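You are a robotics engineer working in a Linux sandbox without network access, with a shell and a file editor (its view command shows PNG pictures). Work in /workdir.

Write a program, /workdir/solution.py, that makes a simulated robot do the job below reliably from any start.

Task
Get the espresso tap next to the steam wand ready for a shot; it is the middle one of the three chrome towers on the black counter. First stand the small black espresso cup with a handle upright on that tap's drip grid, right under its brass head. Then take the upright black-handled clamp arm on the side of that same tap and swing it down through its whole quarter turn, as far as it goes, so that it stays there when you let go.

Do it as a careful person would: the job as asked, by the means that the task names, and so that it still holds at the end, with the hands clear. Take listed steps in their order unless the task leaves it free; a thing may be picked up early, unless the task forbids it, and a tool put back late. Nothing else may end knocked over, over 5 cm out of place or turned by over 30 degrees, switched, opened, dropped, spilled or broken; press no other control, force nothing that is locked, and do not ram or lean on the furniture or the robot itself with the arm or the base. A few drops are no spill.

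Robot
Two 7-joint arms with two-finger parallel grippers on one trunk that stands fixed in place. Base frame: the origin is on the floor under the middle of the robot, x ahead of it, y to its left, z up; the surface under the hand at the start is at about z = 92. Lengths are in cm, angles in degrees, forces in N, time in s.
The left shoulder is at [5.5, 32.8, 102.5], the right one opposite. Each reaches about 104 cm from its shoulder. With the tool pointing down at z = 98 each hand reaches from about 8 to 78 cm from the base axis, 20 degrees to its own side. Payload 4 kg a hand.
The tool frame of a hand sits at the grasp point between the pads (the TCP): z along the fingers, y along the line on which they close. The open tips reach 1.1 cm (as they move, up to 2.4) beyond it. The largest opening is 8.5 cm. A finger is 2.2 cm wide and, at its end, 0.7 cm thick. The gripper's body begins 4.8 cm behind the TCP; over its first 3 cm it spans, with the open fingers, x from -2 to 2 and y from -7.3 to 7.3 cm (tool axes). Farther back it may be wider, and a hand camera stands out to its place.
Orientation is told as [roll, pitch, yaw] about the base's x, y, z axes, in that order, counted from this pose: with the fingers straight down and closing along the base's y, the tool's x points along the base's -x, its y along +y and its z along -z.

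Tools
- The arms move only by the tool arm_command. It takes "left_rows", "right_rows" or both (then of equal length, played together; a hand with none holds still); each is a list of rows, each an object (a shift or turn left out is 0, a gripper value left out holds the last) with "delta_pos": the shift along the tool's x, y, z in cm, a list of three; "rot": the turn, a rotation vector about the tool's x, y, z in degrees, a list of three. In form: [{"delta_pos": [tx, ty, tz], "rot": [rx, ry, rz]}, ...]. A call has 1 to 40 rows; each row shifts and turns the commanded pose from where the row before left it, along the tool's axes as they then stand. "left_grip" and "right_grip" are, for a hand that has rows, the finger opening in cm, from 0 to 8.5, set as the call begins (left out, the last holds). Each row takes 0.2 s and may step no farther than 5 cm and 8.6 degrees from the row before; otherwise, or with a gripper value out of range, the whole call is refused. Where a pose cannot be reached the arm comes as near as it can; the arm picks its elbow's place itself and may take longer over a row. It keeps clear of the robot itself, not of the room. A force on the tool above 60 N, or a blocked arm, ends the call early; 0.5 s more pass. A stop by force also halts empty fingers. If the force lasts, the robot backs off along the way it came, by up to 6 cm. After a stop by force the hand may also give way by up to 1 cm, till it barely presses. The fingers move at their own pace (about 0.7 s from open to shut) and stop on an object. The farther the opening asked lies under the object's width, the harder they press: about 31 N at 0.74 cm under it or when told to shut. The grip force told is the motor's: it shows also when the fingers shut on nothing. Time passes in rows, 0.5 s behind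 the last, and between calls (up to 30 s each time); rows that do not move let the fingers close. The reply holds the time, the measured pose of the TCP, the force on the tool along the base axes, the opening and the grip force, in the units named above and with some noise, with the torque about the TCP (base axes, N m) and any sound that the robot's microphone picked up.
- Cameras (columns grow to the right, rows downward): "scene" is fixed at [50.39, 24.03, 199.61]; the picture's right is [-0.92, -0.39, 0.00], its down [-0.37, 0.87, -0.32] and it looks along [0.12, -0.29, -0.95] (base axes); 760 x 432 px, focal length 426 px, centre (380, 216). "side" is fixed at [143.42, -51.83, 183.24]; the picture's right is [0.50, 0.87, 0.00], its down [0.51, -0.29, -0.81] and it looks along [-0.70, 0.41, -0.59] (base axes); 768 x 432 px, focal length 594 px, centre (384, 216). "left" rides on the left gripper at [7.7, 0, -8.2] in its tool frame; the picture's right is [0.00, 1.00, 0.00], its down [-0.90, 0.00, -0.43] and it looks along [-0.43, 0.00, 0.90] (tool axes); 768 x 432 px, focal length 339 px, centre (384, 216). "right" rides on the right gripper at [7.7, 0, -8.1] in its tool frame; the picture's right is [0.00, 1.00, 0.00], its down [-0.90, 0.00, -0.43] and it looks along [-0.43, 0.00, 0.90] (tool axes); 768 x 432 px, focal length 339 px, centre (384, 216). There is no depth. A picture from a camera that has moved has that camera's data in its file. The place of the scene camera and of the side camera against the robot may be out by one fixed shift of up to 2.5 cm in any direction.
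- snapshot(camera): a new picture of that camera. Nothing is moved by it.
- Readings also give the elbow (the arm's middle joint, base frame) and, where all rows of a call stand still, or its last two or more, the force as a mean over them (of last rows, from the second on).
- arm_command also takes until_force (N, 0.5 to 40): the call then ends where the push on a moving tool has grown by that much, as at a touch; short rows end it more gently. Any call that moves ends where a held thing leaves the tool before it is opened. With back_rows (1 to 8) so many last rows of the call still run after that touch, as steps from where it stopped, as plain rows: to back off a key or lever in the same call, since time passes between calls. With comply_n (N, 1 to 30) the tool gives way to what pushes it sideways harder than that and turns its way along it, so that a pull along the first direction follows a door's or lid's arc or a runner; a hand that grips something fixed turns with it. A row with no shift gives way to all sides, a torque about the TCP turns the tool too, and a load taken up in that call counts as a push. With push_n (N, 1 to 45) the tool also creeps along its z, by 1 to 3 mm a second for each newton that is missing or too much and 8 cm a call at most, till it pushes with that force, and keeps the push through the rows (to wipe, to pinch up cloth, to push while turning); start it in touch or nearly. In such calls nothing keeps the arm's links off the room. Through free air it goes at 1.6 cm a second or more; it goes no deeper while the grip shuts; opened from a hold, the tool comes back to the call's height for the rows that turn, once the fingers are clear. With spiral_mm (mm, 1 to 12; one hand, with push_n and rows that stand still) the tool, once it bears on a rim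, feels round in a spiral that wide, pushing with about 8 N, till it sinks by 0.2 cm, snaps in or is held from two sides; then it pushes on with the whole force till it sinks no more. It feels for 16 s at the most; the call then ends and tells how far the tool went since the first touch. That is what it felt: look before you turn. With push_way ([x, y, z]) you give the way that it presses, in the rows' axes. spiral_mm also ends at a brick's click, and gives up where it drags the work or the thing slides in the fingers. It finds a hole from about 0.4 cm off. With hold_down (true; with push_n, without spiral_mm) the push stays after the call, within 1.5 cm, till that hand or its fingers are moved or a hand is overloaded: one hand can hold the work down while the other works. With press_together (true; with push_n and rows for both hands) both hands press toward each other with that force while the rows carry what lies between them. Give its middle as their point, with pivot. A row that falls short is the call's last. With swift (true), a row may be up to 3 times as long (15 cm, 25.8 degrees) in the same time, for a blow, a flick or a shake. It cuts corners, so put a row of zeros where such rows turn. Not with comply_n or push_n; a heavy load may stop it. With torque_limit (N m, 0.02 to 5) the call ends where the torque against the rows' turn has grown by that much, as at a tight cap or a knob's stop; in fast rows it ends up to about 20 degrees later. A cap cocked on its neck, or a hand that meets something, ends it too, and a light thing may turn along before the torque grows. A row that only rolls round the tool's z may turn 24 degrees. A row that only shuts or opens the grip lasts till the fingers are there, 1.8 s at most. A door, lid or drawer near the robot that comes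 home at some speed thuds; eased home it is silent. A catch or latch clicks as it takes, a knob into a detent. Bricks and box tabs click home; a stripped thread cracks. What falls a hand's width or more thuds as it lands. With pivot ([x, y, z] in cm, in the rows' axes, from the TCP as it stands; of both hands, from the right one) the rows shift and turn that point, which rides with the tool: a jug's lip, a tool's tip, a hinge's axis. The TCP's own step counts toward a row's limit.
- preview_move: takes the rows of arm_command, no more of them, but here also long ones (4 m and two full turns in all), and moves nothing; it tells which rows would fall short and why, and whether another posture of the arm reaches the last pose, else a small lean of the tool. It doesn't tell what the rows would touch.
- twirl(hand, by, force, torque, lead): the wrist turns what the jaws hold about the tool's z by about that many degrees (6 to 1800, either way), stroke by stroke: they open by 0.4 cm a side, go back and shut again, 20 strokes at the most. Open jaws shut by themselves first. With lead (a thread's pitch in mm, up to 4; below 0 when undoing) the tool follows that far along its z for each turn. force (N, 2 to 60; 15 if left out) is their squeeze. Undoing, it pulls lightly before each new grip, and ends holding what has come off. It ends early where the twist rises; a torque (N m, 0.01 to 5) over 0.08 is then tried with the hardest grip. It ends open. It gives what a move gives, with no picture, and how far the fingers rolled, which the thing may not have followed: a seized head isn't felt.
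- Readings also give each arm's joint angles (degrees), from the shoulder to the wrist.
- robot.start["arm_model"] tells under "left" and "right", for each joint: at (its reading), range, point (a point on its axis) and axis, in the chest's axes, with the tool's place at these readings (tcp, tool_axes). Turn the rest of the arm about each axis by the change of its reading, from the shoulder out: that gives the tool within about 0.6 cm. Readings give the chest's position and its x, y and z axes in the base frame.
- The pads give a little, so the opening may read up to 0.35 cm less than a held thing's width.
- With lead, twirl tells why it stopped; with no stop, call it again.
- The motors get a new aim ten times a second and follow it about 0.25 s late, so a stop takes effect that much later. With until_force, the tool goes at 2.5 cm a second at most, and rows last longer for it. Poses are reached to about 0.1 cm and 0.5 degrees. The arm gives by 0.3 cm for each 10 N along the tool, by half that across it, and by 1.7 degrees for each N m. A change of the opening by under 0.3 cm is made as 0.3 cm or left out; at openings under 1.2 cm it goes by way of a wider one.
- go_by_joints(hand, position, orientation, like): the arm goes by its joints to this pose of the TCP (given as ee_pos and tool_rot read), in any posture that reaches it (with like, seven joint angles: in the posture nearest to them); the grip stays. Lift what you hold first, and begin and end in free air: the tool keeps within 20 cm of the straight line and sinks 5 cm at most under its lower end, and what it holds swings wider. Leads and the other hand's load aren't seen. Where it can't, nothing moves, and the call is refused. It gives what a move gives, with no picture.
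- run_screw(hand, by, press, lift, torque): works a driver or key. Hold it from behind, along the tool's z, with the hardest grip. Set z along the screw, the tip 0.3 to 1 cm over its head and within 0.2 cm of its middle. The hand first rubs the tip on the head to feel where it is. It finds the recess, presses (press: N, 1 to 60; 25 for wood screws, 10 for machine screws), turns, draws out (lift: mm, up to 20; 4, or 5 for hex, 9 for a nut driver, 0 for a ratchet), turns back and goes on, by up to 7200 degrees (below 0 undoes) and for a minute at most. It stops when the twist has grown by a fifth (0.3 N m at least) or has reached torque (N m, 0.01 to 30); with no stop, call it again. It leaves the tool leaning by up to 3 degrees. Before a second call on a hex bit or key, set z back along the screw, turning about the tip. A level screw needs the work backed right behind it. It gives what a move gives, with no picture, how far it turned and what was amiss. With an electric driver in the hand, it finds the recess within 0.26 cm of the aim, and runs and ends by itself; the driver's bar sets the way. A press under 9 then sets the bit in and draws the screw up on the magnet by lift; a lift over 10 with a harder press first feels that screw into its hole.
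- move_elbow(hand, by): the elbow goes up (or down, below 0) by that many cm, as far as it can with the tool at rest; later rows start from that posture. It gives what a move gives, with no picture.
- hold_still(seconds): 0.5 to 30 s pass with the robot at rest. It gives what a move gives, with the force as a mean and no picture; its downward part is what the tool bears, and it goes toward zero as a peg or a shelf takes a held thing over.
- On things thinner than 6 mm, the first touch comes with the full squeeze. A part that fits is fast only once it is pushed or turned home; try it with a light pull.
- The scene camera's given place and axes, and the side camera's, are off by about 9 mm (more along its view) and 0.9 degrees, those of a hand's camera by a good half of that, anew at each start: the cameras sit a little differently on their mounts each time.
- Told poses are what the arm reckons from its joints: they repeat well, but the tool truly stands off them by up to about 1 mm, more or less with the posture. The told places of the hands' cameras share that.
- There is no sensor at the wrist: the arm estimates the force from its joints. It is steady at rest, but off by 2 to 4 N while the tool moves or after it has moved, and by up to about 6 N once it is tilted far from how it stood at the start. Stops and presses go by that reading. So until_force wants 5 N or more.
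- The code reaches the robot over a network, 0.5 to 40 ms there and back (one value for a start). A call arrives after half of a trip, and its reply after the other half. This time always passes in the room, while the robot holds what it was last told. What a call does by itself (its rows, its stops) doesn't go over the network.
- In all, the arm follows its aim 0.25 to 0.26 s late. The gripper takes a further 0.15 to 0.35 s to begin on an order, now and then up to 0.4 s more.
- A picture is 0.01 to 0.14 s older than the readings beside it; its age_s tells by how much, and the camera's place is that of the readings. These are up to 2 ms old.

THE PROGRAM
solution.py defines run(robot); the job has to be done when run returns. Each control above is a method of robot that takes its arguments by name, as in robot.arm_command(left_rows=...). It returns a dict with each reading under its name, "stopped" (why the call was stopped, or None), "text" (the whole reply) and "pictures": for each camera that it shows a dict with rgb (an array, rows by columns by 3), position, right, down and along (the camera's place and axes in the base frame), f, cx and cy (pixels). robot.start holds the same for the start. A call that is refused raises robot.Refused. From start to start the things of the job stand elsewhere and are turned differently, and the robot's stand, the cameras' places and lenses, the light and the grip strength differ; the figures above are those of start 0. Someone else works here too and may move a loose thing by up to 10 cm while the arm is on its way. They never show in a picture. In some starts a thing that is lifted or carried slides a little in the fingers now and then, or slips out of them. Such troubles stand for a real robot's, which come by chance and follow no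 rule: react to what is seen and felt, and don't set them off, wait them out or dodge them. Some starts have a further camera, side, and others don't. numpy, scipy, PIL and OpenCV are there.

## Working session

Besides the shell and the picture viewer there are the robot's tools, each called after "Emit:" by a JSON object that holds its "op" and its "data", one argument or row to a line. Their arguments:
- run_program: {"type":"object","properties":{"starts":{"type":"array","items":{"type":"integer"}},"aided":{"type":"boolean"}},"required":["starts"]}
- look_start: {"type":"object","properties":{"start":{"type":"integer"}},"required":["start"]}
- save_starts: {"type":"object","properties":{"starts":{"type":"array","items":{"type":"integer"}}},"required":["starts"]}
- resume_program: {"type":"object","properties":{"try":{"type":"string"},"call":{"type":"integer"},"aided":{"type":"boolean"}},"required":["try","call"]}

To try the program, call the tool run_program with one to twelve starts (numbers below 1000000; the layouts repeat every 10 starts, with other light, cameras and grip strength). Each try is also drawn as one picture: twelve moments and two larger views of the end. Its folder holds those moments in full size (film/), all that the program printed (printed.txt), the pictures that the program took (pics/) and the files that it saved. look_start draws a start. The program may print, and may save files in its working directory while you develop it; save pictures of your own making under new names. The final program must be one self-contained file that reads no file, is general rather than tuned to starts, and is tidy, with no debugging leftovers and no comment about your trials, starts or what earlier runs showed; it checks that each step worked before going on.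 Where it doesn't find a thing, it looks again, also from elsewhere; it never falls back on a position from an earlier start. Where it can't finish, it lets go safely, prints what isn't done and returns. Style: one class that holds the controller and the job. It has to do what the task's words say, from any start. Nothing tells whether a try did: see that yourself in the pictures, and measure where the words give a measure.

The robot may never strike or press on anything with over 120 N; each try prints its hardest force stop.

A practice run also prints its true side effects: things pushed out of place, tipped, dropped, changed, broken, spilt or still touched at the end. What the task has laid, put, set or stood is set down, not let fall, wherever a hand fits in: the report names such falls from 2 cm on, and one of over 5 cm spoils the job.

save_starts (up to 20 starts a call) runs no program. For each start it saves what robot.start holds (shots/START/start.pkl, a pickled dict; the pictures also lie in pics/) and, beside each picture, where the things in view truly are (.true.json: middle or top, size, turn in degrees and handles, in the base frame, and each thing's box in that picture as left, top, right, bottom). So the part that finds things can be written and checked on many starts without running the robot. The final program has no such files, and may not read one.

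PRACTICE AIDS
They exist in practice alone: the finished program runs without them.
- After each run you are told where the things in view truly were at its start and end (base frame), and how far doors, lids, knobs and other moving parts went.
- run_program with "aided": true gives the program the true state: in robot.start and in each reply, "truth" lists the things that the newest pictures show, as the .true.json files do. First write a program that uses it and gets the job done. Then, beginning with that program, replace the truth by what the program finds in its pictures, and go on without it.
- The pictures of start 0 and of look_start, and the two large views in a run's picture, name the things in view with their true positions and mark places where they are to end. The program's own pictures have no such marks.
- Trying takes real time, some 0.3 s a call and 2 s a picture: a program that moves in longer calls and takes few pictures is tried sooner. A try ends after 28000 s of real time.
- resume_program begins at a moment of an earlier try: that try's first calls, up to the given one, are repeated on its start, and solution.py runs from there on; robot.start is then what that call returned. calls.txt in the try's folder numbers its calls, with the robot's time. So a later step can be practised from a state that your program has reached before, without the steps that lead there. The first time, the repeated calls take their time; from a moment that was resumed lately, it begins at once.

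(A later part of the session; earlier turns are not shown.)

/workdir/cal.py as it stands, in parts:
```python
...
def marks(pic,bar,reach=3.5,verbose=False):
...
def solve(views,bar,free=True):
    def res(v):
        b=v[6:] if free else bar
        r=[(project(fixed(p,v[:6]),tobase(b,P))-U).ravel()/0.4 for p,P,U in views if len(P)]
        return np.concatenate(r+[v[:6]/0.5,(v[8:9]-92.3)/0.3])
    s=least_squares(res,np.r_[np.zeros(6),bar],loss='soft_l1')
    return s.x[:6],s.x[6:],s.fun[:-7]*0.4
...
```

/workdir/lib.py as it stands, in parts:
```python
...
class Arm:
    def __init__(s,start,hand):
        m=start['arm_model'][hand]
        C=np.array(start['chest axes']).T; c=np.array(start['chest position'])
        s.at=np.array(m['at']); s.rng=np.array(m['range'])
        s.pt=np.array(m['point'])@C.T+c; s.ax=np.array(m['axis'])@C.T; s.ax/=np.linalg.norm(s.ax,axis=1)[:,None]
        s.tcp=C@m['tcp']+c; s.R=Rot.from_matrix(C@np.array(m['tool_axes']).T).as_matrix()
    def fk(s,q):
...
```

```bash
cd /workdir; cat > core.py <<'E'
"""Stand the espresso cup under the middle tap, then swing that tap's clamp arm down.

Lengths are in cm and angles in degrees. All planning is done in the bar frame: its origin
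lies on the middle tap's drip grid right under the brass head, x points to the towers, z up.
"""
from itertools import product
from types import SimpleNamespace

import cv2
import numpy as np
from scipy.optimize import least_squares
from scipy.spatial.transform import Rotation

HANDS = ("left", "right")
DOWN = np.diag([-1.0, 1.0, -1.0])  # the tool's axes at roll = pitch = yaw = 0
OPEN = 8.5

# The espresso bar.
GRID_HEIGHT = 92.3
GRIDS = ((-2.0, 32.0), (-2.0, 0.0), (-2.0, -19.5))
RIB_PITCH = 13 / 12
LEVER_PIVOT = np.array([1.0, -6.2, 24.2])
LEVER_LEAN, LEVER_TRAVEL, LEVER_HOLD = 12.0, 85.0, 7.7

# The cup, and how it is held.
CUP_RADIUS, CUP_HEIGHT, CUP_HANDLE = 3.05, 5.55, 5.65
LINING_RADIUS, LINING_HEIGHT = 2.85, 5.35
HOLD_HEIGHT, HOLD_DIP, LIFT = 3.9, 6.0, 0.9


def tap_solids(y):
    return [
        (-4.6, 3.9, y + 2.2, y + 5.1, 11.7, 12.3, 0), (-4.6, 3.9, y - 5.1, y - 2.2, 11.7, 12.3, 0),  # rails
        (-2.2, 3.9, y - 5.2, y + 5.2, 11.7, 22.5, 0),  # fork
        (0, 0, y, y, 17.2, 28.5, 4.6), (0, 0, y, y, 28, 30.6, 1.3),  # head
        (-10.6, 0, y - 1.2, y + 1.2, 28.7, 31.1, 0),  # paddle
        (-0.1, 2.1, y - 7.2, y, 23.1, 25.3, 0),  # hub of the clamp arm
        (0, 16, y - 2.5, y + 2.5, 20, 27, 0), (16.5, 16.5, y, y, 0, 32, 5.5),  # tower
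        (-5.8, -5.8, y + 12, y + 12, 0, 2.6, 1.6),  # dial
    ]


# Solids are (x from, x to, y from, y to, z from, z to, radius added all round in x and y).
SOLIDS = tap_solids(0) + tap_solids(32) + [
    (1, 3, 25.8, 25.8, 24, 34, 0.9),  # the other tap's clamp arm
    (0, 0, 0, 0, 12.2, 15.4, 3.7), (-16.3, 0, -1.35, 1.35, 12.5, 15.2, 0),  # portafilter
    (0, 0, -19.5, -19.5, 9, 39.5, 1.9), (0, 16, -20.5, -19.5, 14, 32, 3.5),  # steam wand and tower
    (-5.8, -5.8, -31.5, -31.5, 0, 2.6, 1.6),  # steam dial
    (-14, -11, -46.5, -44, 0, 10, 5), (-35, 40, -90, -52, 0, 8, 0),  # jug, saucers
    (-24, 5, 51, 58, 0, 9, 0), (-50, -5, 49, 58, 0, 3, 0),  # where tamper and spare portafilter may be
    (-50, 40, 59, 200, 0, 75, 0),  # where the grinder may be
]


class Unfinished(Exception):
    """A step could not be done."""


def turn(axis, angle):
    return Rotation.from_euler(axis, angle, degrees=True).as_matrix()


def unit(vector):
    return vector / np.linalg.norm(vector, axis=-1, keepdims=True)


def heading(angle):
    angle = np.radians(angle)
    return np.stack([np.cos(angle), np.sin(angle), 0 * angle], -1)


def wrap(angle):
    return (angle + 180) % 360 - 180


def aim(yaw, dip):
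    """Tool axes with the fingers pointing to yaw, dip below level, and the camera on top."""
    return turn("z", yaw) @ turn("y", dip) @ np.array([[0.0, 0, 1], [0, -1, 0], [1, 0, 0]])


def route(poses, step=1.5, swing=3.0):
    """Places and axes of the tool in small steps along straight legs through these poses."""
    places, axes = [poses[0][0]], [poses[0][1]]
    for (p0, r0), (p1, r1) in zip(poses, poses[1:]):
        spin = Rotation.from_matrix(r0.T @ r1).as_rotvec(degrees=True)
        count = int(max(np.linalg.norm(p1 - p0) / step, np.linalg.norm(spin) / swing)) + 1
        share = np.arange(1, count + 1)[:, None] / count
        places += list(p0 + share * (p1 - p0))
        axes += list(r0 @ Rotation.from_rotvec(share * spin, degrees=True).as_matrix())
    return np.array(places), np.array(axes)


def shifted(pose, back=0.0, up=0.0):
    """The pose drawn back along its fingers and raised."""
    return pose[0] - back * pose[1][:, 2] + (0, 0, up), pose[1]


def fingertip(opening):
    """How far the tips reach beyond the TCP."""
    return 2.4 - 5.7 + np.sqrt(5.7 ** 2 - (opening / 2 - 0.55) ** 2)


def hand_balls(opening):
    """Balls (x, y, z, radius in the tool frame) that fill gripper, cameras and wrist."""
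    half, tip = opening / 2, fingertip(opening)
    outer = np.linspace((half + 2.4, tip - 5), (5.3 + 0.11 * opening, -6.1 - 0.31 * opening), 5)
    inner = np.linspace((half + 0.8, tip - 4.5), (1.3, -7.7), 4)
    balls = []
    for a, b in product((-1, 1), repeat=2):
        balls += [(0.6 * a, b * (half + 0.55), tip - z, 0.55) for z in (0.5, 1.5, 2.5, 3.5)]
        balls += [(0.75 * a, b * y, z, 0.75) for y, z in outer]
        balls += [(1.3 * a, b * y, z, 0.7) for y, z in inner]
    balls += [(0, y, z, 2.0) for y, z in ((0, -6.9), (-2, -8), (2, -8))]
    balls += [(x, y, -10.7, 1.3) for x, y, _ in 2.5 * heading(np.arange(0, 360, 45))]
    balls += [(0, 0, z, 3.85) for z in np.arange(-13, -31, -2.4)]
    balls += [(x, y, z, 0.75) for y in (-0.7, 0.7)
              for x, z in ((8.3, -9.05), (6.95, -9.65), (8.9, -10.3), (7.5, -10.9))]
    balls += [(5, 0, -11.5, 0.8)]
    balls += [(6, y, z, 1.55) for y in np.linspace(-3.1, 3.1, 5) for z in (-14.3, -15.7)]
    return np.array(balls)


def lever_axis(angle):
    """The direction from the pivot along the clamp arm when it is swung down by this angle."""
    return turn("y", LEVER_LEAN - angle)[:, 2]


def project(camera, points):
    local = (points - camera.place) @ camera.axes
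    return camera.middle + camera.f * local[..., :2] / np.maximum(local[..., 2:], 1e-3)


def sample(camera, points):
    """Brightness at points (rows by columns by 3), and whether each is in the picture."""
    pixels = (project(camera, points) - 0.5).clip(-9, 9999).astype(np.float32)
    seen = ((pixels > 0) & (pixels < np.array(camera.grey.shape[::-1]) - 1)).all(-1)
    return cv2.remap(camera.grey, pixels[..., 0], pixels[..., 1], cv2.INTER_LINEAR) * seen, seen


def sheet(middle, half, cell, height=0.0):
    """A level raster of points; rows run with x and columns with y."""
    xs, ys = (m + cell * np.arange(-round(h / cell), round(h / cell) + 1) for m, h in zip(middle, half))
    return np.stack(np.meshgrid(xs, ys, [height], indexing="ij"), -1)[:, :, 0]


def grid_pattern(points):
    """The brightness that the drip grids should have at these points."""
    shade = np.full(points.shape[:2], 55.0, np.float32)
    for x, y in GRIDS:
        u, v = abs(points[..., 0] - x), abs(points[..., 1] - y)
        slot = (u > 0.4) & (u < 7.8) & (v < 6.4) & (abs(v % RIB_PITCH - RIB_PITCH / 2) < 0.265)
        shade[(u < 8.5) & (v < 6.8) & ~slot] = 200
    return shade


def ribs(image, cell, contrast):
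    """1 on bright ribs that run with x and are spaced like those of a drip grid, else 0."""
    image = cv2.blur(image, (1, 7))
    half = round(RIB_PITCH / 2 / cell)
    beside = np.maximum(np.roll(image, half, 1), np.roll(image, -half, 1))
    return np.clip((image - beside) / (image + 20) / contrast - 0.3, 0, 1)


class Barista:
    """The controller and the job."""

    def __init__(self, robot):
        self.robot = robot
        self.readings = robot.start
        self.arms = {hand: self.read_arm(hand) for hand in HANDS}
        self.bar = np.array([0.0, 0.0, GRID_HEIGHT, 0.0])  # x, y, z and yaw in the base frame
        self.mounts = {hand: np.zeros(6) for hand in HANDS}
        self.views = []
        self.solids = np.array(SOLIDS, float)
        self.cup = None
        self.holding = None
        self.lever_angle = 0.0

    # ---- Kinematics ----

    def read_arm(self, hand):
        model = self.readings["arm_model"][hand]
        chest, origin = np.array(self.readings["chest axes"]).T, np.array(self.readings["chest position"])
        axes = unit(np.array(model["axis"]) @ chest.T)
        return SimpleNamespace(
            at=np.array(model["at"]), limits=np.array(model["range"]).T, axes=axes,
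            cross=np.cross(np.eye(3), axes[:, None]), points=np.array(model["point"]) @ chest.T + origin,
            tcp=chest @ model["tcp"] + origin,
            tool=Rotation.from_matrix(chest @ np.array(model["tool_axes"]).T).as_matrix())

    def joints(self, hand):
        return np.array(self.readings[f"{hand}_joint angles"])

    def opening(self, hand):
        return self.readings[f"{hand}_opening"]

    def pose(self, hand):
        back = turn("z", -self.bar[3])
        return (back @ (self.readings[f"{hand}_ee_pos"] - self.bar[:3]),
                back @ turn("xyz", self.readings[f"{hand}_tool_rot"]) @ DOWN)

    def forward(self, hand, postures):
        """Tool places, tool axes, joint places and joint axes for rows of joint angles."""
        arm, count = self.arms[hand], len(postures)
        rotation = np.tile(turn("z", -self.bar[3]), (count, 1, 1))
        shift = -rotation @ self.bar[:3]
        angles = np.radians(postures - arm.at)[:, :, None, None]
        steps = np.eye(3) + np.sin(angles) * arm.cross + (1 - np.cos(angles)) * (arm.cross @ arm.cross)
        points, axes = np.empty((2, count, 7, 3))
        for i in range(7):
            points[:, i], axes[:, i] = rotation @ arm.points[i] + shift, rotation @ arm.axes[i]
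            rotation = rotation @ steps[:, i]
            shift = points[:, i] - rotation @ arm.points[i]
        return rotation @ arm.tcp + shift, rotation @ arm.tool, points, axes

    def inverse(self, hand, postures, pose, rounds, fixed=()):
        """Bring postures to a pose by the least joint motion, as the arm does; also their misses."""
        low, high = self.arms[hand].limits
        for _ in range(rounds):
            place, tool, points, axes = self.forward(hand, postures)
            miss = np.c_[pose[0] - place, 30 * Rotation.from_matrix(pose[1] @ tool.swapaxes(1, 2)).as_rotvec()]
            slopes = np.concatenate([np.cross(axes, place[:, None] - points), 30 * axes], 2)
            slopes[:, list(fixed)] = 0
            change = np.degrees(slopes @ np.linalg.solve(
                slopes.swapaxes(1, 2) @ slopes + np.eye(6), miss[..., None]))[..., 0]
            change /= np.maximum(1, abs(change).max(1, keepdims=True) / 20)
            postures = np.clip(postures + change, low + 2.5, high - 2.5)
        return postures, np.linalg.norm(miss, axis=1)

    def postures(self, hand, pose):
        """Postures with a raised elbow that reach a pose, the most natural first."""
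        wrist = shifted(pose, back=31)[0] - self.forward(hand, self.joints(hand)[None])[2][0, 1]
        if not 25.5 < np.linalg.norm(wrist) < 72:
            return np.empty((0, 7))
        base = (np.degrees(np.arctan2(wrist[1], wrist[0])) + self.bar[3]) * self.arms[hand].axes[0, 2]
        seeds = np.array([(base, 40, swivel, 100, 0, -50, 0) for swivel in (0, 20, -20, 45, -45)], float)
        found, miss = self.inverse(hand, seeds, pose, 25, fixed=[2])
        return found[miss < 0.05]

    # ---- Clearance ----

    def gap(self, middles, radii, solids=()):
        """For each row of balls, their least distance from the counter and what stands on it."""
        solids = np.vstack([self.solids, *solids])
        low, high, rounding = solids[:, 0:6:2], solids[:, 1:6:2], solids[:, 6]
        every = middles.reshape(-1, 3)
        near = ((low - 16 < every.max(0)) & (high + 16 > every.min(0))).all(1)
        out = np.maximum(low[near] - middles[..., None, :], middles[..., None, :] - high[near]).clip(0)
        flat = (np.hypot(out[..., 0], out[..., 1]) - rounding[near]).clip(0)
        distance = np.minimum(np.hypot(flat, out[..., 2]).min(-1, initial=99), middles[..., 2] + 0.3)
        return (distance - radii).min(-1)

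    def loose_solids(self, cup=True, lever=True):
        """The cup where it was last seen and the clamp arm as it now stands."""
        solids = []
        if cup and self.cup is not None and not self.holding:
            x, y, _ = self.cup.place
            solids.append((x, x, y, y, 0, CUP_HEIGHT, CUP_RADIUS))
            x, y, _ = self.cup.place + (CUP_HANDLE - 1) * heading(self.cup.handle)
            solids.append((x, x, y, y, 1, 5, 1))
        if lever:
            for reach in (3, 5, 7, 9):
                x, y, z = LEVER_PIVOT + reach * lever_axis(self.lever_angle)
                solids.append((x, x, y, y, z - 1, z + 1, 1))
        return solids

    def hand_gaps(self, path, opening, solids=(), load=()):
        balls = np.vstack([hand_balls(opening), *load])
        return self.gap(path[0][:, None] + balls[:, :3] @ path[1].swapaxes(1, 2), balls[:, 3], solids)

    def arm_balls(self, hand, postures):
        """Balls along upper arm, forearm and hand."""
        place, _, points, _ = self.forward(hand, postures)
        ends = points[:, 1], points[:, 3], points[:, 5], place
        middles = [a + (b - a) * s for a, b in zip(ends, ends[1:]) for s in np.arange(1, 7) / 6]
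        return np.stack(middles, 1), np.array([4.8] * 5 + [6.0] + [4.2] * 5 + [5.2] + [4.5] * 2 + [8.0] * 4)

    def arm_gaps(self, hand, postures):
        """Least distance of the links from the room, and of the whole arm from the other one."""
        middles, radii = self.arm_balls(hand, postures)
        other = HANDS[hand == "left"]
        theirs, their_radii = self.arm_balls(other, self.joints(other)[None])
        between = np.linalg.norm(middles[:, :, None] - theirs[0], axis=-1) - radii[:, None] - their_radii
        return np.minimum(self.gap(middles[:, 2:12], radii[2:12]), between.min((1, 2)))

    def rehearse(self, hand, postures, path):
        """Those postures from which the arm follows a path freely, and where each ends."""
        starts, trail = postures, []
        for pose in zip(*path):
            if not len(starts):
                return starts, postures
            postures, miss = self.inverse(hand, postures, pose, 3)
            good = (miss < 0.15) & (abs(postures[:, 5]) > 12) & (postures[:, 3] > 15)
            starts, postures = starts[good], postures[good]
            trail = [earlier[good] for earlier in trail] + [postures]
        good = np.array([self.arm_gaps(hand, own).min() > 1.2 for own in np.stack(trail, 1)], bool)
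        return starts[good], postures[good]

    # ---- Planning ----

    @staticmethod
    def cup_pose(place, yaw, depth, up=0.0):
        """The tool's pose with the axis of a cup at this place depth beyond the TCP."""
        return shifted((np.array([place[0], place[1], HOLD_HEIGHT]), aim(yaw, HOLD_DIP)), depth, up)

    @staticmethod
    def approach(grasp):
        """The poses from free air to a grasp on the cup."""
        return [shifted(grasp, 12, 3.5), shifted(grasp, 6.5, 0.5), grasp]

    @staticmethod
    def handle_room(handle, depth):
        """Room between fingers and the cup's handle, which points this far off their direction."""
        along, across, _ = heading(abs(wrap(handle)))
        if along > 0:
            return along * CUP_RADIUS - across * (fingertip(2 * CUP_RADIUS) - depth) - 0.5
        palm = 4.8 + depth + along * CUP_HANDLE
        return min(CUP_RADIUS + 0.3 - across * CUP_HANDLE, palm + 0.3)

    def grasps(self):
        """Ways to take the cup from the side, as (yaw, depth), the roomiest first."""
        rated = []
        for yaw, depth in product(range(-70, 75, 5), (0.3, 0.7, 1.1)):
            room = self.handle_room(self.cup.handle - yaw, depth)
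            if room > 0.3:
                path = route(self.approach(self.cup_pose(self.cup.place, yaw, depth)))
                gap = self.hand_gaps(path, OPEN, self.loose_solids(cup=False)).min()
                if gap > 0.5:
                    rated.append((min(gap, 1.2) + 0.6 * min(room, 1.2) - 0.3 * abs(depth - 0.6)
                                  - abs(yaw - 10) / 400, yaw, depth))
        return [way[1:] for way in sorted(rated, reverse=True)]

    def carries(self, place, handle, yaw, depth):
        """Low paths for the held cup: out from its place, along the front, in under the head."""
        grasp = self.cup_pose(place, yaw, depth)
        cup = [(0, 0, 3.0, 2.9)] + [(*(4.6 * heading(handle))[:2], z, 1.0) for z in (2.2, 3.8)]
        load = [(*(np.array([place[0] + x, place[1] + y, z + 0.5]) - grasp[0]) @ grasp[1], r) for x, y, z, r in cup]
        solids = self.loose_solids(cup=False)

        def at(x, y, facing):
            return self.cup_pose((x, y), facing, depth, LIFT)

        def gap(poses, opening=2 * CUP_RADIUS, held=load):
            return min(1.3, self.hand_gaps(route(poses), opening, solids, held).min())

        finals = {}
        for facing in (-45, -35, 35, 45, 55):
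            down = self.cup_pose((0, 0), facing, depth)
            finals[facing] = gap(self.approach(down), OPEN, ()), self.approach(down)[::-1]
        rated = []
        for lane in (-15.0, -18.0):
            out = max(0, place[0] - lane)
            exits = [[at(*place[:2], yaw), at(place[0] - out, place[1] - out * np.tan(np.radians(slant * yaw)), yaw)]
                     for slant in (0.7, 0.35, 1, 0)]
            leave = max(exits, key=gap)
            for facing, (free, retreat) in finals.items():
                entries = [[at(lane, lane * np.tan(np.radians(slant * facing)), facing), at(0, 0, facing)]
                           for slant in (0.7, 0.35, 1, 0)]
                enter = max(entries, key=gap)
                least = min(free, gap(leave), gap(enter))
                for bend in (0, 25, -25) if least > 0.5 else ():
                    x, y, _ = (leave[1][0] + enter[0][0]) / 2
                    poses = leave + [at(min(x, lane), y, (yaw + facing) / 2 + bend)] + enter
                    rated.append((least - abs(facing - yaw) / 400 - abs(bend) / 100 + lane / 100, poses, retreat))
        for _, poses, retreat in sorted(rated, key=lambda way: -way[0]):
            if gap(poses[1:4]) > 0.8:
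                yield poses, retreat

    def plan_cup(self, hand):
        """A grasp from which this arm can also carry the cup home, with the posture to begin in."""
        tried = []
        for yaw, depth in self.grasps():
            if yaw in tried:
                continue
            tried.append(yaw)
            approach = self.approach(self.cup_pose(self.cup.place, yaw, depth))
            starts, _ = self.rehearse(hand, self.postures(hand, approach[0]), route(approach))
            if len(starts):
                for poses, retreat in self.carries(self.cup.place, self.cup.handle, yaw, depth):
                    able, _ = self.rehearse(hand, starts, route(approach + poses + retreat, 2.5, 5))
                    if len(able):
                        return SimpleNamespace(yaw=yaw, depth=depth, approach=approach, postures=able)
        return None

    @staticmethod
    def lever_pose(angle, yaw, dip, follow):
        """The pose that holds the clamp arm at this angle; the hand follows a share of its turn."""
        along = lever_axis(angle)
        fingers = turn("y", -follow * angle) @ aim(yaw, dip)[:, 2]
        closing = unit(np.cross(fingers, along))
        return LEVER_PIVOT + LEVER_HOLD * along - 0.7 * fingers, np.c_[np.cross(closing, fingers), closing, fingers]

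    def plan_lever(self, hand):
        """How this arm can hold the clamp arm through its swing, turning with it as far as it can."""
        solids = self.loose_solids(lever=False)
        for follow, yaw, dip in product((0.7, 0.55, 0.4, 0.2), (25, 35, 18), (40, 30, 50, 20)):
            swing = [self.lever_pose(a, yaw, dip, follow) for a in np.linspace(self.lever_angle, LEVER_TRAVEL + 5, 16)]
            come, leave = [shifted(swing[0], 9), swing[0]], [swing[-1], shifted(swing[-1], 9)]
            if min(self.hand_gaps(route(poses), opening, solids).min()
                   for poses, opening in ((come, 4.5), (swing, 1.5), (leave, 3.5))) > 0.8:
                able, _ = self.rehearse(hand, self.postures(hand, come[0]), route(come + swing + leave, 2.5, 7))
                if len(able):
                    return SimpleNamespace(hold=(yaw, dip, follow), come=come, postures=able)
        return None
E
cat > t5.py <<'E'
from core import *
import pickle,time,sys
np.set_printoptions(precision=1,suppress=True,linewidth=150)
L=[(73,-8.5,73.1,28.4,-107),(73,21.5,72.9,58.7,-142),(78,-23.5,77.7,10.8,27),(78,6.5,74.2,43.8,74),(68,-23.5,63.9,11.8,173),(68,46.5,71.1,79.2,4),(73,31.5,67.9,60.4,115),(73,31.5,75.1,63.8,97),(78,26.5,73.5,59.5,-8),(73,-38.5,73,-3.6,48)]
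def mk(s):
    b=Barista(SimpleNamespace(start=pickle.load(open(f'shots/{s}/start.pkl','rb'))))
    x,y,cx,cy,h=L[s%10];b.bar=np.array([x,y,92.3,0.])
    b.cup=SimpleNamespace(place=np.array([cx-x,cy-y,0])-1.3*heading(h),handle=h)
    return b
if __name__=='__main__':
  for s in range(10):
    b=mk(s)
    t=time.time();g=b.grasps();print(s,b.bar[:2],b.cup.place[:2],b.cup.handle,g[:4],len(g),round(time.time()-t,1))
    for h in HANDS:
        t=time.time();p=b.plan_cup(h);t1=time.time();l=b.plan_lever(h)
        print('   ',h,p and (p.yaw,p.depth,len(p.postures),p.postures[0]),round(t1-t,1),'| lever',l and (l.hold,len(l.postures)),round(time.time()-t1,1))
E
python3 t5.py
```

```text
0 [73.  -8.5] [ 0.5 38.1] -107 [(45, 0.7), (45, 1.1), (45, 0.3)] 3 0.0
    left (45, 0.7, 4, array([ 42.7,  49.3,   0. ,  95.4, -91.6, -83.8,  35.5])) 0.4 | lever None 0.3
    right (45, 0.7, 4, array([ 40.8,  48.2,   0. ,  98.4,   5.4, -50.7,  -3. ])) 0.2 | lever ((35, 40, 0.55), 2) 0.2
1 [73.  21.5] [ 0.9 38. ] -142 [(35, 1.1), (40, 1.1), (30, 1.1), (25, 1.1)] 4 0.0
    left (35, 1.1, 3, array([ -2.7,  38.9,   0. , 130.8, -33.3, -75.3,   5.7])) 0.2 | lever ((35, 30, 0.55), 4) 0.1
    right None 0.0 | lever ((25, 30, 0.2), 2) 0.3
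2 [ 78.  -23.5] [-1.5 33.7] 27 [(10, 0.7), (15, 0.7), (5, 0.7), (20, 0.7)] 50 0.1
    left (10, 0.7, 5, array([ 47.3,  43.2,   0. , 113.7, -61.6, -72.1,  20.3])) 0.6 | lever None 0.3
    right (10, 0.7, 4, array([ 51.9,  45.7,   0. , 105.6, -48. , -63.5,  21. ])) 0.2 | lever ((35, 40, 0.7), 3) 0.0
3 [78.   6.5] [-4.2 36.1] 74 [(40, 0.7), (35, 0.7), (45, 0.7), (50, 0.7)] 27 0.0
    left (40, 0.7, 4, array([ 27.8,  42.1,   0. , 117.6, -71. , -76.8,  19.3])) 0.2 | lever None 0.3
    right (40, 0.7, 4, array([ 53.9,  57.4,   0. ,  74.4, -22.9, -37.8,  17. ])) 0.2 | lever ((35, 30, 0.55), 1) 0.1
4 [ 68.  -23.5] [-2.8 35.1] 173 [(15, 1.1), (20, 0.7), (10, 1.1), (20, 1.1)] 13 0.0
    left (15, 1.1, 4, array([ 62.5,  40.8,   0. , 122. , -79.8, -80.6,  17. ])) 0.5 | lever None 0.3
    right (15, 1.1, 4, array([ 62.9,  41.1,   0. , 121. , -50.8, -72.3,  13.9])) 0.4 | lever ((35, 40, 0.7), 2) 0.0
5 [68.  46.5] [ 1.8 32.6] 4 [(10, 0.7), (15, 0.7), (5, 0.7), (0, 0.7)] 35 0.1
    left (10, 0.7, 4, array([-61.5,  44.9,   0. , 108.1,  57.1, -68. , -22.6])) 0.5 | lever ((35, 40, 0.55), 2) 0.2
    right None 0.1 | lever None 0.3
6 [73.  31.5] [-4.6 27.7] 115 [(-35, 0.7), (-35, 0.3), (-35, 1.1), (55, 1.1)] 4 0.0
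    left (55, 1.1, 4, array([ 14.4,  41.7,   0. , 118.7, -72.4, -77.5,  18.7])) 0.2 | lever ((35, 40, 0.7), 3) 0.0
    right None 0.0 | lever None 0.3
7 [73.  31.5] [ 2.3 31. ] 97 [(50, 1.1), (50, 0.7), (45, 1.1), (50, 0.3)] 6 0.0
    left (50, 1.1, 3, array([  5.5,  43.2,   0. , 113.4, -59.8, -71.4,  20.2])) 0.2 | lever ((35, 40, 0.7), 3) 0.0
    right None 0.0 | lever None 0.3
8 [78.  26.5] [-5.8 33.2] -8 [(10, 0.7), (15, 0.7), (5, 0.7), (20, 0.7)] 45 0.1
    left (10, 0.7, 3, array([-39.4,  38.5,   0. , 134. ,  30. , -77.5,  -3.8])) 0.2 | lever ((35, 30, 0.55), 4) 0.1
    right None 0.1 | lever None 0.3
9 [ 73.  -38.5] [-0.9 33.9] 48 [(10, 0.7), (15, 0.7), (20, 0.7), (25, 0.7)] 38 0.1
    left (10, 0.7, 2, array([ 74.8,  51. ,  20. ,  94.3, -87.4, -62.2,  34.2])) 0.5 | lever None 0.3
    right (10, 0.7, 4, array([ 41.6,  38.7,   0. , 132.1, -32.4, -76.2,   4.9])) 0.5 | lever ((35, 40, 0.7), 3) 0.0
```

```bash
cd /workdir; python3 - <<'E'
s=open('core.py').read()
s=s.replace("""        theirs, their_radii = self.arm_balls(other, self.joints(other)[None])""","""        theirs, their_radii = self.arm_balls(other, self.arms[other].at[None])""")
s=s.replace('''"""Least distance of the links from the room, and of the whole arm from the other one."""''','''"""Least distance of the links from the room, and of the whole arm from the parked one."""''')
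open('core.py','w').write(s)
E
cat > rest.py <<'E'

    # ---- Seeing ----

    def camera(self, picture, correction=np.zeros(6), bar=None):
        """A picture's camera in the bar frame, shifted and turned by a correction in its own axes."""
        bar = self.bar if bar is None else bar
        back = turn("z", -bar[3])
        axes = back @ np.column_stack([picture["right"], picture["down"], picture["along"]])
        if "grey" not in picture:
            picture["grey"] = picture["rgb"].astype(np.float32).mean(2)
        return SimpleNamespace(
            place=back @ (picture["position"] - bar[:3]) + axes @ correction[:3],
            axes=axes @ Rotation.from_rotvec(correction[3:], degrees=True).as_matrix(),
            f=picture["f"], middle=np.array([picture["cx"], picture["cy"]]), grey=picture["grey"])

    def spot_bar(self, picture):
        """Rough place of the bar from the three ribbed patches of its drip grids, with a score."""
        cell = RIB_PITCH / 6
        points = sheet((70, 0), (50, 125), cell)
        image, seen = sample(self.camera(picture, bar=np.array([0, 0, GRID_HEIGHT, 0])), points)
        ribbed = cv2.blur(ribs(image, cell, 0.06) * seen, (6, 6))
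        ribbed = np.minimum(ribbed, np.minimum(np.roll(ribbed, 6, 1), np.roll(ribbed, -6, 1)))
        ribbed = np.clip(5 * ribbed[::4, ::4], 0, 1).astype(np.float32)
        ribbed[::8, ::8] += 0.1  # keeps the correlation defined where the picture is blank
        window, best = sheet((-2, 6), (24, 42), 4 * cell), (0, None)
        for yaw in range(-20, 21, 2):
            x, y, _ = np.moveaxis(window @ turn("z", yaw), -1, 0)
            patches = sum((abs(x - gx) < 7.8) & (abs(y - gy) < 5.6) for gx, gy in GRIDS).astype(np.float32)
            _, score, _, (j, i) = cv2.minMaxLoc(cv2.matchTemplate(ribbed, patches, cv2.TM_CCOEFF_NORMED))
            if score > best[0]:
                best = score, np.r_[(points[4 * i, 4 * j] - window[0, 0])[:2], GRID_HEIGHT, yaw]
        return best

    @staticmethod
    def match_grid(camera, middle, half, reach, offset=(0, 0, 0), whole=False):
        """How far a patch of the grid pattern appears from its place, and how well it fits."""
        cell = RIB_PITCH / 12
        points, margin = sheet(middle, half, cell), round(reach / cell)
        wanted = sum(grid_pattern(points + (a, b, 0)) for a, b in product((-cell / 4, cell / 4), repeat=2)) / 4
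        wanted = cv2.GaussianBlur(wanted, (0, 0), 1.3)
        wide = sheet(middle, cell * (np.array(points.shape[:2]) // 2 + margin), cell)
        image, seen = sample(camera, wide + offset)
        if seen[margin:-margin, margin:-margin].mean() < (0.5 if whole else 0.99):
            return np.zeros(3), 0.0
        if whole:
            image, wanted = ribs(image, cell, 0.12), ribs(wanted, cell, 0.12)
            image[::8, ::8] += 0.1
        fit = cv2.matchTemplate(image, wanted, cv2.TM_CCOEFF_NORMED)
        _, score, _, (j, i) = cv2.minMaxLoc(fit)
        if not (0 < i < 2 * margin and 0 < j < 2 * margin):
            return np.zeros(3), 0.0
        di, dj = ((a - c) / (2 * (a - 2 * b + c) - 1e-9) for a, b, c in (fit[i - 1:i + 2, j], fit[i, j - 1:j + 2]))
        return np.array([i + di - margin, j + dj - margin, 0]) * cell + offset, score

    def grid_marks(self, camera, reach):
        """Points of the drip grids and the pixels at which they are seen."""
        points, pixels = [], []
        for grid in GRIDS:
            offset, score = self.match_grid(camera, grid, (9.5, 8.5), reach, whole=True) if reach else (np.zeros(3), 1)
            for dx, dy in product((-7, 0, 7), (-5, 0, 5)) if score > 0.35 else ():
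                point = np.array([grid[0] + dx, grid[1] + dy, 0])
                shift, fit = self.match_grid(camera, point[:2], (2.0, 2.2), 0.5, offset)
                if fit > 0.7:
                    points.append(point)
                    pixels.append(project(camera, point + shift))
        return np.reshape(points, (-1, 3)), np.reshape(pixels, (-1, 2))

    def adjust(self, views):
        """Fit the bar's place, both cameras' mounts and each view's own small error to the marks."""
        def errors(values):
            bar, mounts, own = values[:4], dict(zip(HANDS, values[4:16].reshape(2, 6))), values[16:].reshape(-1, 6)
            seen = [(project(self.camera(view.picture, mounts[view.hand] + extra, bar), view.points) - view.pixels)
                    for view, extra in zip(views, own)]
            return np.concatenate([(bar[2:3] - GRID_HEIGHT) / 0.2, values[4:16] / 0.5, values[16:] / 0.1,
                                   np.concatenate(seen).ravel() / 0.3])

        guess = np.concatenate([self.bar, *self.mounts.values(), *(view.own for view in views)])
        fit = least_squares(errors, guess, loss="soft_l1", f_scale=2.0, max_nfev=25, ftol=1e-4)
        return fit.x, 0.3 * np.sqrt(np.mean(fit.fun[-2 * len(views[-1].points):] ** 2))

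    def register(self, hand, picture):
        """The true camera of a hand's picture, from the grids in it; refines bar and mount."""
        known = sum(view.hand == hand for view in self.views)
        view = SimpleNamespace(hand=hand, picture=picture, own=np.zeros(6))
        camera = self.camera(picture, self.mounts[hand])
        view.points, view.pixels = self.grid_marks(camera, 0 if known > 2 else 2.5 if self.views else 8)
        if len(view.points) < (4 if known > 2 else 7):
            return camera if known > 1 else None
        views = self.views[:3] + self.views[3:][-5:] + [view]
        values, error = self.adjust(views)
        if error > 0.8:
            return camera if known > 1 else None
        self.views.append(view)
        self.bar, self.mounts = values[:4], dict(zip(HANDS, values[4:16].reshape(2, 6)))
        for each, own in zip(views, values[16:].reshape(-1, 6)):
            each.own = own
        return self.camera(picture, self.mounts[hand] + view.own)

    def look(self, hand):
        self.readings = self.robot.hold_still(seconds=0.5)
        picture = dict(self.robot.snapshot(camera=hand)["pictures"][hand])
        if not self.views:
            def fit(yaw):
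                camera = self.camera(picture, bar=self.bar + (0, 0, 0, yaw))
                return sum(self.match_grid(camera, grid, (9.5, 8.5), 8, whole=True)[1] for grid in GRIDS)
            self.bar = self.bar + (0, 0, 0, max(np.arange(-6, 6.1, 1.0), key=fit))
        return self.register(hand, picture)

    @staticmethod
    def fit_lining(camera, guess):
        """The middle in space of the cup's white inside near a guess; None if that is no cup."""
        rays, radii = heading(np.arange(0, 360, 6.0)), np.arange(1.8, 4.0, 0.04)
        middle, radius = np.array(guess, float), LINING_RADIUS
        for width in (0.8, 0.35):
            image, seen = sample(camera, middle + rays[:, None] * radii[:, None])
            drop = -np.gradient(cv2.GaussianBlur(image, (9, 1), 1.5), axis=1) * (abs(radii - radius) < width)
            sharp = seen.all(1) & (drop.max(1) > 0.02 * np.median(image[:, 0]))
            if sharp.sum() < 30:
                return None
            edge = (middle + rays * radii[drop.argmax(1), None])[sharp, :2]
            fit = least_squares(lambda v: np.linalg.norm(edge - v[:2], axis=1) - v[2],
                                [*middle[:2], radius], loss="cauchy", f_scale=0.06)
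            middle[:2], radius = fit.x[:2], fit.x[2]
        if (abs(fit.fun) < 0.15).sum() < 34 or not 2.2 < radius < 3.6:
            return None
        middle = camera.place + (middle - camera.place) * LINING_RADIUS / radius
        toward = np.degrees(np.arctan2(*(camera.place - middle)[1::-1]))
        inside, _ = sample(camera, middle + rays[:, None] * np.linspace(0.3, 2.3, 6)[:, None])
        wall, _ = sample(camera, middle + 2.9 * heading(toward + np.linspace(-50, 50, 11))[:, None]
                         - np.outer((1, 1.6, 2.2, 2.8), (0, 0, 1)))
        white = np.median(inside)
        return middle if np.median(wall) < 0.45 * white and np.percentile(inside, 15) > 0.65 * white else None

    def find_cup(self, camera):
        """Where the cup stands upright in a picture, or None."""
        cell = 0.15
        points = sheet((-12, 17), (26, 34), cell, LINING_HEIGHT)
        image, seen = sample(camera, points)
        shade = np.log(image + 15)
        radius = np.linalg.norm(sheet((0, 0), (3.4, 3.4), cell), axis=-1)

        def mean(values, mask):
            return cv2.filter2D(values.astype(np.float32), -1, mask / mask.sum())

        inside = mean(shade, radius < 2.5)
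        spread = np.sqrt((mean(shade ** 2, radius < 2.5) - inside ** 2).clip(0))
        score = (inside - mean(shade, (radius > 3) & (radius < 3.4)) - spread) * (mean(seen, radius < 3.4) > 0.9)
        for _ in range(5):
            _, best, _, (j, i) = cv2.minMaxLoc(score)
            middle = self.fit_lining(camera, points[i, j]) if best > 0.1 else None
            if middle is not None:
                drop = camera.place[2] - LINING_HEIGHT
                scale = drop / (camera.place[2] - middle[2])
                if abs(scale - 1) < 0.08:
                    return (camera.place + (middle - camera.place) * scale) * (1, 1, 0)
            score[max(0, i - 15):i + 15, max(0, j - 15):j + 15] = 0
        return None

    @staticmethod
    def handle_votes(camera, place):
        """For each direction in steps of 3 degrees, how much the picture shows a black ring there."""
        round_ = heading(np.arange(0, 360, 15.0))
        body = np.vstack([place + r * round_ + (0, 0, z) for r, z in ((3.2, 5.6), (2.9, 2), (2.1, 0))])
        outline = np.zeros(camera.grey.shape, np.float32)
        cv2.fillConvexPoly(outline, cv2.convexHull(project(camera, body).astype(np.int32)), 1)
        arc = heading(np.linspace(-100, 100, 21))
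        tube = (place + heading(np.arange(0, 360, 3.0))[:, None] * (3.35 + 1.35 * arc[:, :1])
                + (3.0 + 1.35 * arc[:, 1:2]) * (0, 0, 1))
        across = unit(np.cross(np.gradient(tube, axis=1), tube - camera.place))
        covered, _ = sample(SimpleNamespace(**{**vars(camera), "grey": outline}), tube)
        on, seen = sample(camera, tube)
        beside = np.maximum(*(sample(camera, tube + side * across)[0] for side in (-0.6, 0.6)))
        votes = np.clip(np.log((beside + 10) / (on + 10)) - 0.3, -0.5, 0.5)
        return (votes * seen * (covered < 0.5)).sum(1)

    def watch_cup(self, hand):
        """Take a picture and note the cup's place and the direction of its handle; True if seen."""
        camera = self.look(hand)
        place = None if camera is None else self.find_cup(camera)
        if place is None:
            return False
        votes = self.handle_votes(camera, place)
        looks = 1
        if self.cup is not None and np.linalg.norm(place - self.cup.place) < 0.7:
            votes, looks = votes + 0.8 * self.cup.votes, self.cup.looks + 1
        smooth = sum(np.roll(votes, k) for k in (-1, 0, 1))
        self.cup = SimpleNamespace(place=place, handle=3.0 * smooth.argmax(), votes=votes, looks=looks)
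        return True

    # ---- Moving ----

    def follow(self, hand, poses, step=1.5, swing=3.0, start=None, **options):
        """Move the tool straight through poses; True if it got to the last without being stopped."""
        places, axes = route([start or self.pose(hand)] + list(poses), step, swing)
        rows = [{"delta_pos": ((p1 - p0) @ r0).tolist(),
                 "rot": Rotation.from_matrix(r0.T @ r1).as_rotvec(degrees=True).tolist()}
                for p0, p1, r0, r1 in zip(places, places[1:], axes, axes[1:])]
        for first in range(0, len(rows), 40):
            self.readings = self.robot.arm_command(**{f"{hand}_rows": rows[first:first + 40]}, **options)
            if self.readings["stopped"]:
                return False
        return np.linalg.norm(self.pose(hand)[0] - places[-1]) < 0.8

    def grip(self, hand, opening):
        self.readings = self.robot.arm_command(**{f"{hand}_rows": [{}] * 4, f"{hand}_grip": opening})
        return self.opening(hand)

    def free_between(self, hand, a, b, margin):
        """Whether the arm keeps its distance while its joints turn evenly from a to b."""
        postures = np.linspace(a, b, int(abs(b - a).max() / 4) + 3)
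        gaps = np.minimum(self.hand_gaps(self.forward(hand, postures)[:2], self.opening(hand), self.loose_solids()),
                          self.arm_gaps(hand, postures))
        return gaps.min() > max(0.5, min(margin, gaps[0], gaps[-1]) - 0.5)

    def travel(self, hand, goals, margin=4.0):
        """Go by the joints to the first of these postures that has a free way; True if there."""
        for goal in goals:
            now = self.joints(hand)
            tucked = [np.array([base, lean, 0, elbow, 0, wrist, 0.0]) for base, lean, elbow, wrist in product(
                (goal[0], goal[0] / 2, 0), (15, -10), (100, 125), (-30, 25, 65))]
            tucked.sort(key=lambda via: abs(via - now).sum() + abs(goal - via).sum())
            for stops in [[goal]] + [[via, goal] for via in tucked]:
                if all(self.free_between(hand, a, b, margin) for a, b in zip([now] + stops, stops)):
                    if all(self.swing_joints(hand, stop) for stop in stops):
                        return True
                    break
        return False

    def swing_joints(self, hand, goal):
        """Turn the joints to a posture in hops short enough to keep to the way that was checked."""
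        now = self.joints(hand)
        hops = np.linspace(now, goal, int(abs(goal - now).max() / 45) + 2)[1:]
        to_base = turn("z", self.bar[3])
        for posture, place, axes in zip(hops, *self.forward(hand, hops)[:2]):
            try:
                self.readings = self.robot.go_by_joints(
                    hand=hand, position=(to_base @ place + self.bar[:3]).tolist(), like=posture.tolist(),
                    orientation=Rotation.from_matrix(to_base @ axes @ DOWN).as_euler("xyz", degrees=True).tolist())
            except self.robot.Refused:
                return False
            if self.readings["stopped"]:
                return False
        return True

    def view_from(self, hand, target, yaw, margin=4.0):
        """Bring the hand's camera to see a place on the counter from about this direction."""
        for off, distance, height in product((0, 10, -10, 20, -20), (28, 33, 23), (12, 17)):
            pose = np.array([*target, height]) - distance * heading(yaw + off), aim(yaw + off, 8)
            if self.hand_gaps((pose[0][None], pose[1][None]), OPEN, self.loose_solids())[0] > margin:
                postures = self.postures(hand, pose)
                if len(postures) and self.travel(hand, postures[self.arm_gaps(hand, postures) > margin][:2], margin):
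                    return True
        return False
E
cat > dev.py <<'E'


import pickle, time as _t
np.set_printoptions(precision=2,suppress=True,linewidth=170)
class Logged:
    def __init__(s,r): s.r=r; s.start=r.start; s.Refused=r.Refused; s.truth=None; s.verbose=True
    def __getattr__(s,n):
        f=getattr(s.r,n)
        def g(**k):
            try: o=f(**k)
            except s.r.Refused as e:
                print('  REFUSED',n,e); raise
            if 'truth' in o: s.truth=o['truth']
            h=k.get('hand') or ('left' if 'left_rows' in k else 'right' if 'right_rows' in k else None)
            if h and 'time' in o and s.verbose:
                print(f"  {o['time']:.1f} {n[:5]} {h[0]} {len(k.get(h+'_rows',[]))} {o[h+'_ee_pos']} F{o[h+'_wrist_force']} o{o[h+'_opening']} g{o[h+'_finger_force']} q{np.round(o[h+'_joint angles']).astype(int).tolist()}",
                      ('like err %.1f'%abs(np.array(k['like'])-o[h+'_joint angles']).max()) if 'like' in k else '',o['stopped'] or '',[l for l in o['text'].split('\n') if 'sound' in l or 'hear' in l] or '')
            return o
        return g
class Dev(Barista):
    def __init__(s,r):
        super().__init__(r); s.saved=[]
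    def look(s,hand):
        t=_t.process_time();n=len(s.views);c=super().look(hand)
        print('look',hand,'ok' if c else None,len(s.views[-1].points) if len(s.views)>n else 'NOMARKS','bar',s.bar,'mount',s.mounts[hand],'cpu %.1f'%(_t.process_time()-t))
        if c:
            s.saved.append(dict(cam=SimpleNamespace(**{**vars(c),'grey':c.grey.astype(np.uint8)}),bar=s.bar.copy(),truth=s.robot.truth,holding=s.holding,pose=s.pose(hand),time=s.readings['time']))
            pickle.dump(s.saved,open('views.pkl','wb'))
        return c
    def watch_cup(s,hand):
        o=super().watch_cup(hand)
        print('  cup',o,s.cup and (s.cup.place[:2],s.cup.handle,round(float(s.cup.votes.max()),1),s.cup.looks))
        return o
E
cat > exp1.py <<'E'
def run(robot):
    b=Dev(Logged(robot))
    sc,b.bar=b.spot_bar(dict(robot.start['pictures']['scene']));print(sc,b.bar)
    hand='left' if b.bar[1]>14 else 'right'
    for tg,yaw,m in(((-2,16),10,8),((-2,20),-25,4),((-2,24),35,4)):
        print('view',b.view_from(hand,tg,yaw,m));b.watch_cup(hand)
    plan=b.plan_cup(hand);print(plan and (plan.yaw,plan.depth))
    print('travel',b.travel(hand,plan.postures));b.watch_cup(hand)
    for st in(1,2):
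        g=b.cup_pose(b.cup.place,plan.yaw,plan.depth)
        print(b.follow(hand,[b.approach(g)[st]],1.0,until_force=10));b.watch_cup(hand)
    print(b.grip(hand,4.8));b.watch_cup(hand)
    for poses,retreat in b.carries(b.cup.place,b.cup.handle,plan.yaw,plan.depth):
        if len(b.rehearse(hand,b.joints(hand)[None],route([g]+poses+retreat))[0]): break
    b.holding=hand
    print(b.follow(hand,poses[:1],0.3))
    c=b.look(hand);print('held',b.fit_lining(c,b.cup.place+(0,0,LINING_HEIGHT+LIFT)))
    print(b.follow(hand,poses[1:4],2,4))
    print(b.follow(hand,poses[4:],1,until_force=10))
    c=b.look(hand);print('held',b.fit_lining(c,(0,0,LINING_HEIGHT+LIFT)))
    print(b.follow(hand,[shifted(retreat[0],0,-0.4)],0.1,until_force=5));print(b.readings['text'])
    b.grip(hand,OPEN);b.holding=None
    print(b.follow(hand,retreat[1:],1.0));b.watch_cup(hand)
    lp=b.plan_lever(hand);print(lp.hold)
    b.grip(hand,4.5)
    print('travel',b.travel(hand,lp.postures));b.look(hand)
    print(b.follow(hand,lp.come[1:],1.0,until_force=10));b.look(hand)
    print(b.grip(hand,0));b.look(hand)
    last=lp.come[1]
    for a in list(range(8,80,8))+[80,83,86,89,92]:
        p=b.lever_pose(a,*lp.hold)
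        ok=b.follow(hand,[p],0.4,start=last);last=p
        F=np.array(b.readings[hand+'_wrist_force']);ax=lever_axis(a);tan=lever_axis(a+90)
        lev=[t['now'] for t in b.robot.truth if t['name']=='right espresso tap clamp lever'] if b.robot.truth else None
        print('A',a,ok,'tang %.1f rad %.1f side %.1f'%(F@tan,F@ax,F[1]),b.readings[hand+'_wrist_torque'],'dp',b.pose(hand)[0]-p[0],lev)
        if not ok or np.linalg.norm(F)>45: break
    b.look(hand)
    b.grip(hand,3.5);b.look(hand)
    b.follow(hand,[shifted(b.pose(hand),9)],1.0);b.look(hand)
E
cat core.py rest.py dev.py exp1.py > solution.py; python3 -c "import solution"
```

```text
(no output)
```

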